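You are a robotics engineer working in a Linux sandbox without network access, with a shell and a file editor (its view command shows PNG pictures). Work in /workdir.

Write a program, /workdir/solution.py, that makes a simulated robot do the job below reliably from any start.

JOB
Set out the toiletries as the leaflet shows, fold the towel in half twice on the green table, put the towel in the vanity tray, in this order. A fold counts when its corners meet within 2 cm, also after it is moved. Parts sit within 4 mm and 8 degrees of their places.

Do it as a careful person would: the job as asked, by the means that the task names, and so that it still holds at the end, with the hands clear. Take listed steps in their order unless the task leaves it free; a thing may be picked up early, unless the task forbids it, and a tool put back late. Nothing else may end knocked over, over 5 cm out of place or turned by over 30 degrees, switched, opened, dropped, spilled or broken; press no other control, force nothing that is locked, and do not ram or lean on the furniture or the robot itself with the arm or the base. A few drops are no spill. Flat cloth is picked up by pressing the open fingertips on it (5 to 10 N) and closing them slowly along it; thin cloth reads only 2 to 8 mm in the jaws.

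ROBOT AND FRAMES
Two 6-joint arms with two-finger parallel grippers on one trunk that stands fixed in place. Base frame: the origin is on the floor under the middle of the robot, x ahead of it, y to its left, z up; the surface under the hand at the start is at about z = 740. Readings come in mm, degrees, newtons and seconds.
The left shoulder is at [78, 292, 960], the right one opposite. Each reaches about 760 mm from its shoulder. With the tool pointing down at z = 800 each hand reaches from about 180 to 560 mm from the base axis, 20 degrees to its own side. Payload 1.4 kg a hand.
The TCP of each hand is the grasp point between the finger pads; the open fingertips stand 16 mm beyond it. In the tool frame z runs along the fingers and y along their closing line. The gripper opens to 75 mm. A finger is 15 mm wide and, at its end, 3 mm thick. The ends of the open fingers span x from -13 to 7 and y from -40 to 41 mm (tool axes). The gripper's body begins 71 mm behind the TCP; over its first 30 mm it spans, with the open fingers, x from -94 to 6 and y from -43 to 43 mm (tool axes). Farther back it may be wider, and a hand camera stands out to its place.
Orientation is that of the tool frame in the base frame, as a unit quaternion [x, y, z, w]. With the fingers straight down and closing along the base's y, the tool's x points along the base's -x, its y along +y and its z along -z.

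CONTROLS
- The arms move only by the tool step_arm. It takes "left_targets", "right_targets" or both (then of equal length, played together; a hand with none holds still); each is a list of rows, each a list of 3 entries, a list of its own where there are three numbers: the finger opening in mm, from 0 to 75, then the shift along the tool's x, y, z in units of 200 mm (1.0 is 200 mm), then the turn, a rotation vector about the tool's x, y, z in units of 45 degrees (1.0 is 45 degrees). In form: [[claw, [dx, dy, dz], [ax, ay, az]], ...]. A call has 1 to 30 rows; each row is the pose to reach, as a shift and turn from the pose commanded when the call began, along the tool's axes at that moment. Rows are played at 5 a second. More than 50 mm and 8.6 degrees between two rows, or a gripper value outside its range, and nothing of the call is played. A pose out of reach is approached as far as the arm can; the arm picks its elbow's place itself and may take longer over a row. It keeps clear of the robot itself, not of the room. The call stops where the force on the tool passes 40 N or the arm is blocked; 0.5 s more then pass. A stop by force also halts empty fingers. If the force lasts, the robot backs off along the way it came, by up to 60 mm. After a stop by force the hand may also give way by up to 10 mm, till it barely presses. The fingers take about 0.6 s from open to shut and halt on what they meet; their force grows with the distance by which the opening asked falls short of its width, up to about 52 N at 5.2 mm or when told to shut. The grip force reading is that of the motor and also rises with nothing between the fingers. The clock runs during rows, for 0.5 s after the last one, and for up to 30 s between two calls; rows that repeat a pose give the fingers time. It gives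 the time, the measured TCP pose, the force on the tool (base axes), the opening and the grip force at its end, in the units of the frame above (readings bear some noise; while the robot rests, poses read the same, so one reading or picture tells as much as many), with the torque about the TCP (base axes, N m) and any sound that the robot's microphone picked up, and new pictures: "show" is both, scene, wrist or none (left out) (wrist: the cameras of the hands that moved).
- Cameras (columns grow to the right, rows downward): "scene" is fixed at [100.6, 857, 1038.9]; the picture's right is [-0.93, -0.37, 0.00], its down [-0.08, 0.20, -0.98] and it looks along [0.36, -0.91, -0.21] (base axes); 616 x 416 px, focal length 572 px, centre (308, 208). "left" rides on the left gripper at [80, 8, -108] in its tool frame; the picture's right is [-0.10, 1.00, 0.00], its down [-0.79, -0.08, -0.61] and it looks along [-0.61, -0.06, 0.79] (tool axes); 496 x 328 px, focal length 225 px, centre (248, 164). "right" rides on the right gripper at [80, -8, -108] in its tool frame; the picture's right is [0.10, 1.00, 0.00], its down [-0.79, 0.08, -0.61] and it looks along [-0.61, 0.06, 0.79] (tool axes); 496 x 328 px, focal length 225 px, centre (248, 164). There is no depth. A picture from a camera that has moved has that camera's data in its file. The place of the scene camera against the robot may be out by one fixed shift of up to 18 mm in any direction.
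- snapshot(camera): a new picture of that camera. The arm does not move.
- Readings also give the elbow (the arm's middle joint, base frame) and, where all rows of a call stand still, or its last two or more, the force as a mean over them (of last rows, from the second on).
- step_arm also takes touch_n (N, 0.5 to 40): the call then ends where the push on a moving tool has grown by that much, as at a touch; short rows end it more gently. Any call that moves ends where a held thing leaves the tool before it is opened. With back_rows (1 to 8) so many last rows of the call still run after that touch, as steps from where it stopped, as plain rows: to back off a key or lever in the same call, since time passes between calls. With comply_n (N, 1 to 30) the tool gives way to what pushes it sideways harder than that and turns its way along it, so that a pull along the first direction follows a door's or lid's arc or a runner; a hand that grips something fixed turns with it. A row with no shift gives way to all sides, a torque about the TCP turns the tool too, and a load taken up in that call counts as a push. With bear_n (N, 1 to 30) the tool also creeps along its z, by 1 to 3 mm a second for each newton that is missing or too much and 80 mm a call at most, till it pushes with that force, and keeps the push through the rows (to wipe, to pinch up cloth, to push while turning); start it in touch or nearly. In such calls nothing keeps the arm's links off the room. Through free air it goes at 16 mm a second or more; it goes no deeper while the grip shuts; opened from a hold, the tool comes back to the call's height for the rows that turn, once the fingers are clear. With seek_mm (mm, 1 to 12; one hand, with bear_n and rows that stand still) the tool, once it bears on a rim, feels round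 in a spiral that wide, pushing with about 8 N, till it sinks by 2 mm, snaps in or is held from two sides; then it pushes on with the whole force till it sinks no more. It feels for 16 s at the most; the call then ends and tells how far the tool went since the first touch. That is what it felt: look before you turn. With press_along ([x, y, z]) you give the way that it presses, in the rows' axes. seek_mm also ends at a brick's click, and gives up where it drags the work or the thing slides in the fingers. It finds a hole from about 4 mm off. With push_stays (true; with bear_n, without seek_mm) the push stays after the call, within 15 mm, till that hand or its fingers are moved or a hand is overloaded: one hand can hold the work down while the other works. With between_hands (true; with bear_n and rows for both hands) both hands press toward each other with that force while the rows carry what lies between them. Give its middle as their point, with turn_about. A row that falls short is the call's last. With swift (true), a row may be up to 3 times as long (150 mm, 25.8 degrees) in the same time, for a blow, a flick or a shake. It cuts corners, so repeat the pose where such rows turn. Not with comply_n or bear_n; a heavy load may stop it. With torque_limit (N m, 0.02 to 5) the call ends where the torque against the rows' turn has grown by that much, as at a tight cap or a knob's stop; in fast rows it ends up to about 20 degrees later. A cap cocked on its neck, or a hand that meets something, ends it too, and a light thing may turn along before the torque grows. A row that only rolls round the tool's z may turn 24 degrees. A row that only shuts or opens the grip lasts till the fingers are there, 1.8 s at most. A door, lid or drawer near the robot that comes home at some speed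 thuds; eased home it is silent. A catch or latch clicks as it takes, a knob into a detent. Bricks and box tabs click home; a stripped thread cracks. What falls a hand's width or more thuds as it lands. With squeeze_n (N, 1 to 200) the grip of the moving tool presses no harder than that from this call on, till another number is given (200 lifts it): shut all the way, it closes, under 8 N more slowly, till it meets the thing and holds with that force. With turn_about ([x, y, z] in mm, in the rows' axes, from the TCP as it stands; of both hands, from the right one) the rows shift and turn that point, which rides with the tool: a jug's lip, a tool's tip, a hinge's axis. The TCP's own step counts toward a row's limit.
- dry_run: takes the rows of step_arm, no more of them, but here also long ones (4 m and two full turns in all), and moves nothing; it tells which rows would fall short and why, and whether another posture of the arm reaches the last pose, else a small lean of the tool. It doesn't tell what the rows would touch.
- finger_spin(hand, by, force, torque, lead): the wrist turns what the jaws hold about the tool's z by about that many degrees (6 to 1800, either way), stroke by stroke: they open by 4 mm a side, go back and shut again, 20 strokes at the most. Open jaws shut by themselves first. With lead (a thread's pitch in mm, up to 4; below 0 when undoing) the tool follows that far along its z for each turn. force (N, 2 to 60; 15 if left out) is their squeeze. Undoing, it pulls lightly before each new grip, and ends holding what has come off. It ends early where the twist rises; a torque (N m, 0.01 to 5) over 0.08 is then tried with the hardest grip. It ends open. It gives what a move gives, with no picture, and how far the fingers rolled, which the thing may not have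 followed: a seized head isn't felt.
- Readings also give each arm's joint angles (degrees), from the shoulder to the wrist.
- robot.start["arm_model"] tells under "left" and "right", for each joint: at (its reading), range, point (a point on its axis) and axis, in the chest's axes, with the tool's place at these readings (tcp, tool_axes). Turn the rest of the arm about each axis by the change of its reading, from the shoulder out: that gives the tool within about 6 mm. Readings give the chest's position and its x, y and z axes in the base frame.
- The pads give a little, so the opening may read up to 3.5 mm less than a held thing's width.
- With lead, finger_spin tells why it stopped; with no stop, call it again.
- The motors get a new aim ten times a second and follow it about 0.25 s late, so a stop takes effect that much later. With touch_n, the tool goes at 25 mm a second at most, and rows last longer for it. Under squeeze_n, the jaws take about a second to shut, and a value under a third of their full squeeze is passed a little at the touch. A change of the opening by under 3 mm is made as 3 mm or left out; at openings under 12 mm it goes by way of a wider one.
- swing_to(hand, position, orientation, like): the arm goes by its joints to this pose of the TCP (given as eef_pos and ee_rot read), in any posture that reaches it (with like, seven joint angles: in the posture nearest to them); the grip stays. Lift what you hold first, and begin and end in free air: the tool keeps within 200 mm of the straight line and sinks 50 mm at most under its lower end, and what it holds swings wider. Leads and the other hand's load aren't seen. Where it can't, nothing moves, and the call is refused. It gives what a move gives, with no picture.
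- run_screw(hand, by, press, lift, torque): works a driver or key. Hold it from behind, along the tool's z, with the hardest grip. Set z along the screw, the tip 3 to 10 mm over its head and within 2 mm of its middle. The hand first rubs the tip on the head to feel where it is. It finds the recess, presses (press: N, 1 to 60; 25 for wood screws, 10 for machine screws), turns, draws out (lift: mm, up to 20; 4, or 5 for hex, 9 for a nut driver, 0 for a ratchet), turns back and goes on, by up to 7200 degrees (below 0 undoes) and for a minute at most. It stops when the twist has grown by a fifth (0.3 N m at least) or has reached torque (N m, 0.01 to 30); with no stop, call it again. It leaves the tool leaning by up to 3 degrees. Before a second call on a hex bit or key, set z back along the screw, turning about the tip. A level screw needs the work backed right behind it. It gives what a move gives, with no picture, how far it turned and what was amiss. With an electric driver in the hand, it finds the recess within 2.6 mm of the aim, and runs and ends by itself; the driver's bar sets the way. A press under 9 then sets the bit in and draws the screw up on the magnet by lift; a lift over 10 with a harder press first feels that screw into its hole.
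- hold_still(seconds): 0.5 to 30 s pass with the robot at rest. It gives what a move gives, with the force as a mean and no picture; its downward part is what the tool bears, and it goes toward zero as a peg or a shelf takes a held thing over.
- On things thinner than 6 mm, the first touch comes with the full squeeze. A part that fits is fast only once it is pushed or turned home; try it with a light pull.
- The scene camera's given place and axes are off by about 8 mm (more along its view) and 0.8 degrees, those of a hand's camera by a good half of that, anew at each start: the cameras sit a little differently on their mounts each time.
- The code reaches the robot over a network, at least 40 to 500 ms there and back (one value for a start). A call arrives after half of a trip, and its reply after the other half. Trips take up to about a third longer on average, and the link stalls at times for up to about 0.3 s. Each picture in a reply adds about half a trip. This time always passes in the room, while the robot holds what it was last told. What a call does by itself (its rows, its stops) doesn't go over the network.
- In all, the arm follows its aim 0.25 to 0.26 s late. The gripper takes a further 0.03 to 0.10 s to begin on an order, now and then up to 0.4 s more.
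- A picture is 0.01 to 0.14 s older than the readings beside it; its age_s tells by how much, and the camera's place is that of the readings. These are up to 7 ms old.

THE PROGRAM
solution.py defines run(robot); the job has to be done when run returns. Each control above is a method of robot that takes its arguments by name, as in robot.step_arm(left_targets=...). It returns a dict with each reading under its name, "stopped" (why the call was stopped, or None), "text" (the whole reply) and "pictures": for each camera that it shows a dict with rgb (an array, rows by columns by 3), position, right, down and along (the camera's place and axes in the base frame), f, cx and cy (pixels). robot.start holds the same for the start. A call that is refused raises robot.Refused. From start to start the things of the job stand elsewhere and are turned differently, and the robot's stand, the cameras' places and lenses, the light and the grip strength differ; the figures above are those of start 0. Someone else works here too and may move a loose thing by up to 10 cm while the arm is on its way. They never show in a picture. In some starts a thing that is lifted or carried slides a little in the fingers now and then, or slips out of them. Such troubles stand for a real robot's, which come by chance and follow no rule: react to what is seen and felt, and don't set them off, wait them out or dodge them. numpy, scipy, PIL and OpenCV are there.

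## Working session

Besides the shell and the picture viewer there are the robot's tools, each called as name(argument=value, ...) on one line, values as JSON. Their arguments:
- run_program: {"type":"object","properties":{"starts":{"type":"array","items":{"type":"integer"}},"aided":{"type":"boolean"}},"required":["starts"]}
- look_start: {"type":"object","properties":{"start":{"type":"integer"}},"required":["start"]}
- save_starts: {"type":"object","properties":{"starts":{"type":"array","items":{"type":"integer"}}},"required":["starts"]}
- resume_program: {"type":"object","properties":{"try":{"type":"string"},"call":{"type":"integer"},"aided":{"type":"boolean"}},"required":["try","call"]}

Start 0 reads:
time_s: 0.0
left_eef_pos: [279.5, 181.8, 1015.6]
left_ee_rot: [0.001, 1.0, -0.006, 0.001]
left_wrist_force: [0.0, 0.0, 0.2]
left_ft_torque: [-0.02, -0.01, 0.01]
left_finger_gap: 75.0
left_gripper_force: 0.0
left_joint angles: [23.8, 3.7, 0.0, 92.6, 83.3, 89.4, 23.7]
left_elbow: [94.0, 285.1, 1223.1]
right_eef_pos: [267.6, -59.4, 991.6]
right_ee_rot: [-0.003, 1.0, 0.001, 0.004]
right_wrist_force: [0.4, 0.6, -0.2]
right_ft_torque: [-0.04, -0.02, 0.01]
right_finger_gap: 75.0
right_gripper_force: 0.1
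right_joint angles: [43.9, 16.5, 0.0, 83.0, 80.1, 90.3, 43.6]
right_elbow: [128.2, -234.2, 1213.1]
chest position: [-0.2, 0.0, 960.2]
chest axes: [[1.0, -0.0002, 0.0], [0.0002, 1.0, 0.0], [0.0, 0.0, 1.0]]
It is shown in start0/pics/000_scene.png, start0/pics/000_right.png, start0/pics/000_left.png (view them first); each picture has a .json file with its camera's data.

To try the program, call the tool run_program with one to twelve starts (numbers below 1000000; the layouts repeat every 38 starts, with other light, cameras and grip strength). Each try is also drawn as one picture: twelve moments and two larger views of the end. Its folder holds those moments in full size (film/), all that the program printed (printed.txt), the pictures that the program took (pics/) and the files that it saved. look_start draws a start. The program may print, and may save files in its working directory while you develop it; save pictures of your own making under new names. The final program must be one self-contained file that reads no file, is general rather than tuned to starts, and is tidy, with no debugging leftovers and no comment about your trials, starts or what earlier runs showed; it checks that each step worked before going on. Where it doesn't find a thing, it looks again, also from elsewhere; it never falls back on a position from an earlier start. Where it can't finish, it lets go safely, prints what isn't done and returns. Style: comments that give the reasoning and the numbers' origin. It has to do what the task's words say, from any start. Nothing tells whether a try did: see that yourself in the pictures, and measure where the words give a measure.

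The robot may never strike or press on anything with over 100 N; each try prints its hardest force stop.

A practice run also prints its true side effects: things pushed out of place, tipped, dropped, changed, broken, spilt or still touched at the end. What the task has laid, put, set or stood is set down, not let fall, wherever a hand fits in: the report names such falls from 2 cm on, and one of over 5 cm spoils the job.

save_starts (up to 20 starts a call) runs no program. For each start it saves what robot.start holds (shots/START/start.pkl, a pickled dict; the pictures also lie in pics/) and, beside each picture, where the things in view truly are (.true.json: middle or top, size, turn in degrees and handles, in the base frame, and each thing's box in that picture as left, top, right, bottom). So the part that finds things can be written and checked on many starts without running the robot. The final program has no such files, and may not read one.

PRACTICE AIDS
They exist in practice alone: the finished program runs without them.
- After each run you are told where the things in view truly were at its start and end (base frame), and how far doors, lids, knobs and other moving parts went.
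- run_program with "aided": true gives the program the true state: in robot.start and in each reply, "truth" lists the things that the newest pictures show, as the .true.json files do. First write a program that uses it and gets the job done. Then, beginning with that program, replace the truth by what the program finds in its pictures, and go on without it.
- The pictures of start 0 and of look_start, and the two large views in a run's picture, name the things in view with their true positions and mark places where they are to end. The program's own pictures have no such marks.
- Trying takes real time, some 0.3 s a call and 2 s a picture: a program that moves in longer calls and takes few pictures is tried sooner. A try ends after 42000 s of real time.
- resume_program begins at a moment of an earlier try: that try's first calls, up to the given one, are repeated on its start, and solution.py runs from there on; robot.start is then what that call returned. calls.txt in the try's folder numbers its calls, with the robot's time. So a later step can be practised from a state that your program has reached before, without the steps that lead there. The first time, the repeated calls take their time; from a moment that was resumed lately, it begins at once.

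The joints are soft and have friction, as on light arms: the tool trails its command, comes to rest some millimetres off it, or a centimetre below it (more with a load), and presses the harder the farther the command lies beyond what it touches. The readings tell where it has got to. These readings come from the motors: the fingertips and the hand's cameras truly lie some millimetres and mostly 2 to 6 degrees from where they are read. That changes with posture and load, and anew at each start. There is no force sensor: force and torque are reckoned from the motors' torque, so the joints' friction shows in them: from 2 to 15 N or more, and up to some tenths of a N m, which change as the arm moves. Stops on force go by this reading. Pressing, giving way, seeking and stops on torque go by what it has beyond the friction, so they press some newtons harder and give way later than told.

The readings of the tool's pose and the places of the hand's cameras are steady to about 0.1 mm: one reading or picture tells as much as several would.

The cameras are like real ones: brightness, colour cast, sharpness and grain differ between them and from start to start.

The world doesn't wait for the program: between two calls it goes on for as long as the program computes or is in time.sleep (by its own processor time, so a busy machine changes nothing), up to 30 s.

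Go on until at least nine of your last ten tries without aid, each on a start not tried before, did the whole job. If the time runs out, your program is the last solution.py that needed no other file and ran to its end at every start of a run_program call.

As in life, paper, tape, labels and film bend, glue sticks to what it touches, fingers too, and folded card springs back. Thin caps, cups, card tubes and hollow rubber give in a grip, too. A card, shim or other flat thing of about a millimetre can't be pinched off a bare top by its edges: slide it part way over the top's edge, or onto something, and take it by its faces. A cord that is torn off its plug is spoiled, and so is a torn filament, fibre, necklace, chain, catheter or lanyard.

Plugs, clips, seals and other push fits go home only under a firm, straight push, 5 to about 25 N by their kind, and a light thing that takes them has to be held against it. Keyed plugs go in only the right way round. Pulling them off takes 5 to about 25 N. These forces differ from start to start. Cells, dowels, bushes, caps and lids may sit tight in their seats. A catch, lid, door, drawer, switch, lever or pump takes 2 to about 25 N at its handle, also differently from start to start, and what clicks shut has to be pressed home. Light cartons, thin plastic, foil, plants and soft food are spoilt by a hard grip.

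```bash
cd /workdir; ls -laR . | head -50; cat start0/pics/*.json; nproc; free -g; python3 -V
```

```text
.:
total 16
drwxr-xr-x  4 agent agent 4096 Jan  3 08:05 .
drwxr-xr-x 22 root  root  4096 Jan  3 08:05 ..
drwxr-xr-x  2 agent agent 4096 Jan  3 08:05 pics
drwxr-xr-x  3 agent agent 4096 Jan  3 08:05 start0

./pics:
total 8
drwxr-xr-x 2 agent agent 4096 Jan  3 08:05 .
drwxr-xr-x 4 agent agent 4096 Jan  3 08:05 ..

./start0:
total 12
drwxr-xr-x 3 agent agent 4096 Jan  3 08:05 .
drwxr-xr-x 4 agent agent 4096 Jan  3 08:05 ..
drwxr-xr-x 2 agent agent 4096 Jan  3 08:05 pics

./start0/pics:
total 824
drwxr-xr-x 2 agent agent   4096 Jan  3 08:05 .
drwxr-xr-x 3 agent agent   4096 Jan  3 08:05 ..
-rw-r--r-- 1 agent agent    196 Jan  1  1970 000_left.json
-rw-r--r-- 1 agent agent 233989 Jan  1  1970 000_left.png
-rw-r--r-- 1 agent agent    195 Jan  1  1970 000_right.json
-rw-r--r-- 1 agent agent 226528 Jan  1  1970 000_right.png
-rw-r--r-- 1 agent agent    197 Jan  1  1970 000_scene.json
-rw-r--r-- 1 agent agent 354303 Jan  1  1970 000_scene.png
{"position": [199.2, 191.7, 1122.2], "right": [0.0988, 0.995, -0.0116], "down": [0.7854, -0.0709, 0.615], "along": [0.6111, -0.0699, -0.7885], "f": 225.0, "cx": 248.0, "cy": 164.0, "age_s": 0.034}{"position": [187.2, -68.8, 1099.2], "right": [-0.1019, 0.9948, 0.0022], "down": [0.7803, 0.0786, 0.6204], "along": [0.617, 0.0649, -0.7843], "f": 225.0, "cx": 248.0, "cy": 164.0, "age_s": 0.048}{"position": [100.6, 857.0, 1038.9], "right": [-0.9277, -0.3734, 0.0], "down": [-0.0799, 0.1984, -0.9769], "along": [0.3647, -0.9062, -0.2139], "f": 571.5, "cx": 308.0, "cy": 208.0, "age_s": 0.066}2
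               total        used        free      shared  buff/cache   available
Mem:               3           0           3           0           0           3
Swap:              0           0           0
Python 3.13.15
```

View /workdir/start0/pics/000_scene.png

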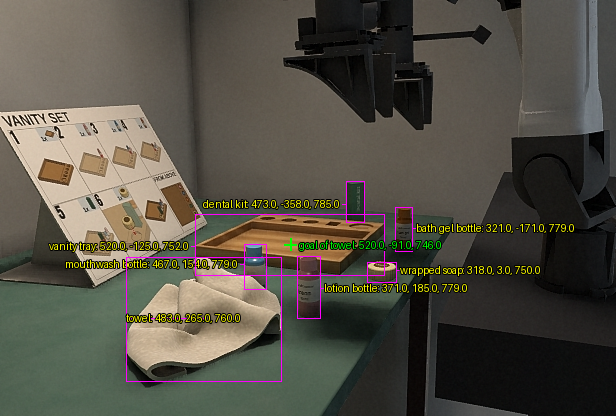

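View /workdir/start0/pics/000_right.png

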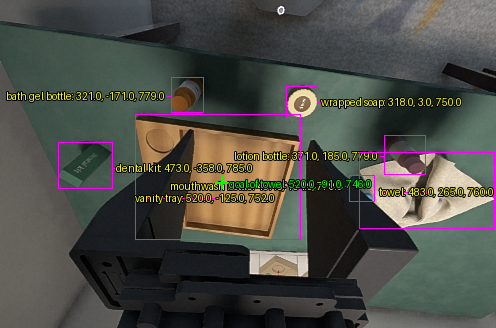

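View /workdir/start0/pics/000_left.png

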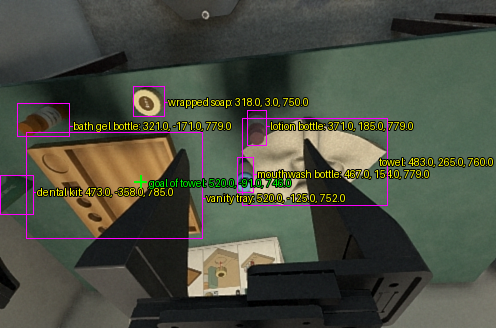

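save_starts(starts=[0,1,2,3,4,5,6,7,8,9,10,11,12,13,14,15,16,17,18,19])

```text
shots/0: start.pkl, pics/000_scene.true.json, pics/000_right.true.json, pics/000_left.true.json
shots/1: start.pkl, pics/000_scene.true.json, pics/000_right.true.json, pics/000_left.true.json
shots/2: start.pkl, pics/000_scene.true.json, pics/000_right.true.json, pics/000_left.true.json
shots/3: start.pkl, pics/000_scene.true.json, pics/000_right.true.json, pics/000_left.true.json
shots/4: start.pkl, pics/000_scene.true.json, pics/000_right.true.json, pics/000_left.true.json
shots/5: start.pkl, pics/000_scene.true.json, pics/000_right.true.json, pics/000_left.true.json
shots/6: start.pkl, pics/000_scene.true.json, pics/000_right.true.json, pics/000_left.true.json
shots/7: start.pkl, pics/000_scene.true.json, pics/000_right.true.json, pics/000_left.true.json
shots/8: start.pkl, pics/000_scene.true.json, pics/000_right.true.json, pics/000_left.true.json
shots/9: start.pkl, pics/000_scene.true.json, pics/000_right.true.json, pics/000_left.true.json
shots/10: start.pkl, pics/000_scene.true.json, pics/000_right.true.json, pics/000_left.true.json
shots/11: start.pkl, pics/000_scene.true.json, pics/000_right.true.json, pics/000_left.true.json
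shots/12: start.pkl, pics/000_scene.true.json, pics/000_right.true.json, pics/000_left.true.json
shots/13: start.pkl, pics/000_scene.true.json, pics/000_right.true.json, pics/000_left.true.json
shots/14: start.pkl, pics/000_scene.true.json, pics/000_right.true.json, pics/000_left.true.json
shots/15: start.pkl, pics/000_scene.true.json, pics/000_right.true.json, pics/000_left.true.json
shots/16: start.pkl, pics/000_scene.true.json, pics/000_right.true.json, pics/000_left.true.json
shots/17: start.pkl, pics/000_scene.true.json, pics/000_right.true.json, pics/000_left.true.json
shots/18: start.pkl, pics/000_scene.true.json, pics/000_right.true.json, pics/000_left.true.json
shots/19: start.pkl, pics/000_scene.true.json, pics/000_right.true.json, pics/000_left.true.json
```

look_start(start=1)

```text
time_s: 0.0
left_eef_pos: [312.2, 120.5, 958.9]
left_ee_rot: [0.002, 1.0, 0.001, 0.004]
left_wrist_force: [0.0, 0.3, 0.2]
left_ft_torque: [-0.01, 0.0, 0.03]
left_finger_gap: 75.0
left_gripper_force: 0.0
left_joint angles: [31.4, 16.1, 0.0, 90.9, 72.7, 90.3, 31.2]
left_elbow: [139.0, 250.9, 1214.0]
right_eef_pos: [365.6, -208.0, 958.8]
right_ee_rot: [-0.003, 1.0, -0.002, 0.003]
right_wrist_force: [0.0, -0.6, -0.2]
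right_ft_torque: [-0.02, 0.01, 0.0]
right_finger_gap: 75.0
right_gripper_force: 0.0
right_joint angles: [14.9, 19.5, 0.0, 86.3, 73.8, 90.3, 14.7]
right_elbow: [165.0, -271.8, 1209.1]
chest position: [0.1, 0.1, 959.8]
chest axes: [[1.0, 0.0, 0.0], [0.0, 1.0, 0.0], [0.0, 0.0, 1.0]]
pictures: runs/002_start1/pics/000_scene.png, runs/002_start1/pics/000_right.png, runs/002_start1/pics/000_left.png
```

save_starts(starts=[20,21,22,23,24,25,26,27])

```text
shots/20: start.pkl, pics/000_scene.true.json, pics/000_right.true.json, pics/000_left.true.json
shots/21: start.pkl, pics/000_scene.true.json, pics/000_right.true.json, pics/000_left.true.json
shots/22: start.pkl, pics/000_scene.true.json, pics/000_right.true.json, pics/000_left.true.json
shots/23: start.pkl, pics/000_scene.true.json, pics/000_right.true.json, pics/000_left.true.json
shots/24: start.pkl, pics/000_scene.true.json, pics/000_right.true.json, pics/000_left.true.json
shots/25: start.pkl, pics/000_scene.true.json, pics/000_right.true.json, pics/000_left.true.json
shots/26: start.pkl, pics/000_scene.true.json, pics/000_right.true.json, pics/000_left.true.json
shots/27: start.pkl, pics/000_scene.true.json, pics/000_right.true.json, pics/000_left.true.json
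```

```bash
cd /workdir; ls shots/0 shots/0/pics; cat shots/0/pics/000_scene.true.json; echo; cat shots/1/pics/000_scene.true.json; python3 -c "
import pickle
d=pickle.load(open('shots/0/start.pkl','rb'))
for k,v in d.items():
    if k=='pictures':
        for c,p in v.items(): print(c,{a:(b if a!='rgb' else b.shape) for a,b in p.items()})
    else: print(k,v)
"; pip list 2>/dev/null
```

```text
shots/0:
pics
start.pkl

shots/0/pics:
000_left.json
000_left.png
000_left.true.json
000_right.json
000_right.png
000_right.true.json
000_scene.json
000_scene.png
000_scene.true.json
{"time_s": 0.0, "things": [{"name": "lotion bottle", "centre": [371.0, 185.0, 779.0], "size": [30.0, 30.0, 78.0], "yaw": 177.0, "tilt": 0, "foot_top_z": [740.0, 818.0], "box": [297, 256, 320, 318]}, {"name": "mouthwash bottle", "centre": [467.0, 154.0, 779.0], "size": [30.0, 30.0, 78.0], "yaw": 16.0, "tilt": 0, "foot_top_z": [740.0, 818.0], "box": [244, 244, 266, 289]}, {"name": "bath gel bottle", "centre": [321.0, -171.0, 779.0], "size": [30.0, 30.0, 78.0], "yaw": -171.0, "tilt": 0, "foot_top_z": [740.0, 818.0], "box": [395, 207, 412, 251]}, {"name": "dental kit", "centre": [473.0, -358.0, 785.0], "size": [34.0, 22.0, 90.0], "yaw": 52.0, "tilt": 0, "foot_top_z": [740.0, 830.0], "box": [346, 181, 364, 222]}, {"name": "wrapped soap", "centre": [318.0, 3.0, 750.0], "size": [46.0, 46.0, 20.0], "yaw": -2.0, "tilt": 0, "foot_top_z": [740.0, 760.0], "box": [367, 262, 396, 282]}, {"name": "towel", "centre": [483.0, 265.0, 760.0], "corners": [[543.0, 322.0, 763.0], [452.0, 421.0, 757.0], [376.0, 266.0, 759.0], [516.0, 151.0, 743.0]], "top_z": 812.0, "own_corners": [[502.0, 305.0, 743.0], [526.0, 184.0, 744.0], [438.0, 149.0, 744.0], [431.0, 386.0, 743.0]], "lies_open": 0.31, "box": [126, 257, 281, 381]}, {"name":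 "green table", "top": [630.0, 170.0, 740.0], "size": [1290.0, 710.0], "yaw": -90.0}, {"name": "vanity tray", "top": [520.0, -91.0, 746.0], "size": [200.0, 260.0], "yaw": -90.0}, {"name": "vanity tray", "centre": [520.0, -125.0, 752.0], "size": [284.0, 276.0, 24.0], "yaw": -90.0, "tilt": 0, "foot_top_z": [740.0, 764.0], "box": [195, 214, 384, 275]}]}
{"time_s": 0.0, "things": [{"name": "lotion bottle", "centre": [430.0, 69.0, 779.0], "size": [30.0, 30.0, 78.0], "yaw": 90.0, "tilt": 0, "foot_top_z": [740.0, 818.0], "box": [342, 229, 363, 285]}, {"name": "mouthwash bottle", "centre": [443.0, -75.0, 779.0], "size": [30.0, 30.0, 78.0], "yaw": 164.0, "tilt": 0, "foot_top_z": [740.0, 818.0], "box": [361, 206, 379, 254]}, {"name": "bath gel bottle", "centre": [449.0, -278.0, 779.0], "size": [30.0, 30.0, 78.0], "yaw": 85.0, "tilt": 0, "foot_top_z": [740.0, 818.0], "box": [387, 183, 401, 223]}, {"name": "dental kit", "centre": [400.0, -146.0, 785.0], "size": [34.0, 22.0, 90.0], "yaw": -89.0, "tilt": 0, "foot_top_z": [740.0, 830.0], "box": [395, 191, 413, 245]}, {"name": "wrapped soap", "centre": [544.0, -404.0, 750.0], "size": [46.0, 46.0, 20.0], "yaw": -158.0, "tilt": 0, "foot_top_z": [740.0, 760.0], "box": [356, 192, 377, 205]}, {"name": "towel", "centre": [536.0, 372.0, 762.0], "corners": [[551.0, 480.0, 759.0], [456.0, 500.0, 757.0], [449.0, 328.0, 753.0], [592.0, 260.0, 752.0]], "top_z": 817.0, "own_corners": [[544.0, 408.0, 743.0], [600.0, 292.0, 743.0], [539.0, 264.0, 770.0], [454.0, 470.0, 743.0]], "lies_open": 0.3, "box": [87, 287, 266, 416]}, {"name": "green table", "top": [730.0, 170.0, 740.0], "size": [1290.0, 710.0], "yaw": -90.0}, {"name": "vanity tray", "top": [620.0, -91.0, 746.0], "size": [200.0, 260.0], "yaw": -90.0}, {"name": "vanity tray", "centre": [620.0, -125.0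, 752.0], "size": [284.0, 276.0, 24.0], "yaw": -90.0, "tilt": 0, "foot_top_z": [740.0, 764.0], "box": [184, 198, 364, 265]}]}stopped None
text time_s: 0.0
left_eef_pos: [279.5, 181.8, 1015.6]
left_ee_rot: [0.001, 1.0, -0.006, 0.001]
left_wrist_force: [0.0, 0.0, 0.2]
left_ft_torque: [-0.02, -0.01, 0.01]
left_finger_gap: 75.0
left_gripper_force: 0.0
left_joint angles: [23.8, 3.7, 0.0, 92.6, 83.3, 89.4, 23.7]
left_elbow: [94.0, 285.1, 1223.1]
right_eef_pos: [267.6, -59.4, 991.6]
right_ee_rot: [-0.003, 1.0, 0.001, 0.004]
right_wrist_force: [0.4, 0.6, -0.2]
right_ft_torque: [-0.04, -0.02, 0.01]
right_finger_gap: 75.0
right_gripper_force: 0.1
right_joint angles: [43.9, 16.5, 0.0, 83.0, 80.1, 90.3, 43.6]
right_elbow: [128.2, -234.2, 1213.1]
chest position: [-0.2, 0.0, 960.2]
chest axes: [[1.0, -0.0002, 0.0], [0.0002, 1.0, 0.0], [0.0, 0.0, 1.0]]
time_s 0.0
left_eef_pos [279.5, 181.8, 1015.6]
left_ee_rot [0.001, 1.0, -0.006, 0.001]
left_wrist_force [0.0, 0.0, 0.2]
left_ft_torque [-0.02, -0.01, 0.01]
left_finger_gap 75.0
left_gripper_force 0.0
left_joint angles [23.8, 3.7, 0.0, 92.6, 83.3, 89.4, 23.7]
left_elbow [94.0, 285.1, 1223.1]
right_eef_pos [267.6, -59.4, 991.6]
right_ee_rot [-0.003, 1.0, 0.001, 0.004]
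right_wrist_force [0.4, 0.6, -0.2]
right_ft_torque [-0.04, -0.02, 0.01]
right_finger_gap 75.0
right_gripper_force 0.1
right_joint angles [43.9, 16.5, 0.0, 83.0, 80.1, 90.3, 43.6]
right_elbow [128.2, -234.2, 1213.1]
chest position [-0.2, 0.0, 960.2]
chest axes [[1.0, -0.0002, 0.0], [0.0002, 1.0, 0.0], [0.0, 0.0, 1.0]]
scene {'position': array([ 100.6,  857. , 1038.9]), 'right': array([-0.9277, -0.3734,  0.    ]), 'down': array([-0.0799,  0.1984, -0.9769]), 'along': array([ 0.3647, -0.9062, -0.2139]), 'f': 571.5, 'cx': 308.0, 'cy': 208.0, 'age_s': 0.066, 'rgb': (416, 616, 3)}
right {'position': array([ 187.2,  -68.8, 1099.2]), 'right': array([-0.1019,  0.9948,  0.0022]), 'down': array([0.7803, 0.0786, 0.6204]), 'along': array([ 0.617 ,  0.0649, -0.7843]), 'f': 225.0, 'cx': 248.0, 'cy': 164.0, 'age_s': 0.048, 'rgb': (328, 496, 3)}
left {'position': array([ 199.2,  191.7, 1122.2]), 'right': array([ 0.0988,  0.995 , -0.0116]), 'down': array([ 0.7854, -0.0709,  0.615 ]), 'along': array([ 0.6111, -0.0699, -0.7885]), 'f': 225.0, 'cx': 248.0, 'cy': 164.0, 'age_s': 0.034, 'rgb': (328, 496, 3)}
arm_model {'left': {'at': [23.79, 3.71, 0.0, 92.64, 83.28, 89.36, 23.73], 'range': [[-148.0, 173.0], [-88.0, 118.0], [0.0, 0.0], [2.0, 175.0], [-88.0, 88.0], [2.0, 178.0], [-118.0, 118.0]], 'point': [[60.0, 300.0, -40.9], [78.3, 291.9, 0.0], [78.3, 291.9, 0.0], [93.9, 285.0, 263.4], [322.8, 184.1, 296.0], [359.4, 168.0, 222.2], [323.3, 183.5, 186.7]], 'axis': [[0.0, 0.0, -1.0], [0.4034, 0.915, 0.0], [0.0, 0.0, 0.0], [0.4034, 0.915, 0.0], [0.4034, 0.915, 0.0], [0.915, -0.4034, 0.0065], [-0.0014, 0.0129, 0.9999]], 'slides': [False, False, False, False, False, False, False], 'tcp': [279.5, 181.8, 55.6], 'tool_axes': [[-1.0, 0.001, -0.0014], [0.001, 0.9999, -0.0129], [0.0014, -0.0129, -0.9999]]},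 'right': {'at': [43.89, 16.46, 0.0, 82.97, 80.1, 90.29, 43.62], 'range': [[-148.0, 173.0], [-88.0, 118.0], [0.0, 0.0], [2.0, 175.0], [-88.0, 88.0], [2.0, 178.0], [-118.0, 118.0]], 'point': [[60.0, -300.0, -40.9], [74.4, -286.1, 0.0], [74.4, -286.1, 0.0], [128.3, -234.3, 253.2], [309.6, -59.9, 272.2], [338.5, -32.1, 198.6], [310.4, -59.4, 162.9]], 'axis': [[0.0, 0.0, 1.0], [-0.6933, 0.7207, 0.0], [0.0, 0.0, 0.0], [-0.6933, 0.7207, 0.0], [-0.6933, 0.7207, 0.0], [-0.7207, -0.6932, -0.0082], [0.0094, 0.002, -1.0]], 'slides': [False, False, False, False, False, False, False], 'tcp': [267.6, -59.4, 31.5], 'tool_axes': [[-0.9999, -0.0046, -0.0094], [-0.0046, 1.0, 0.002], [0.0094, 0.002, -1.0]]}}
```

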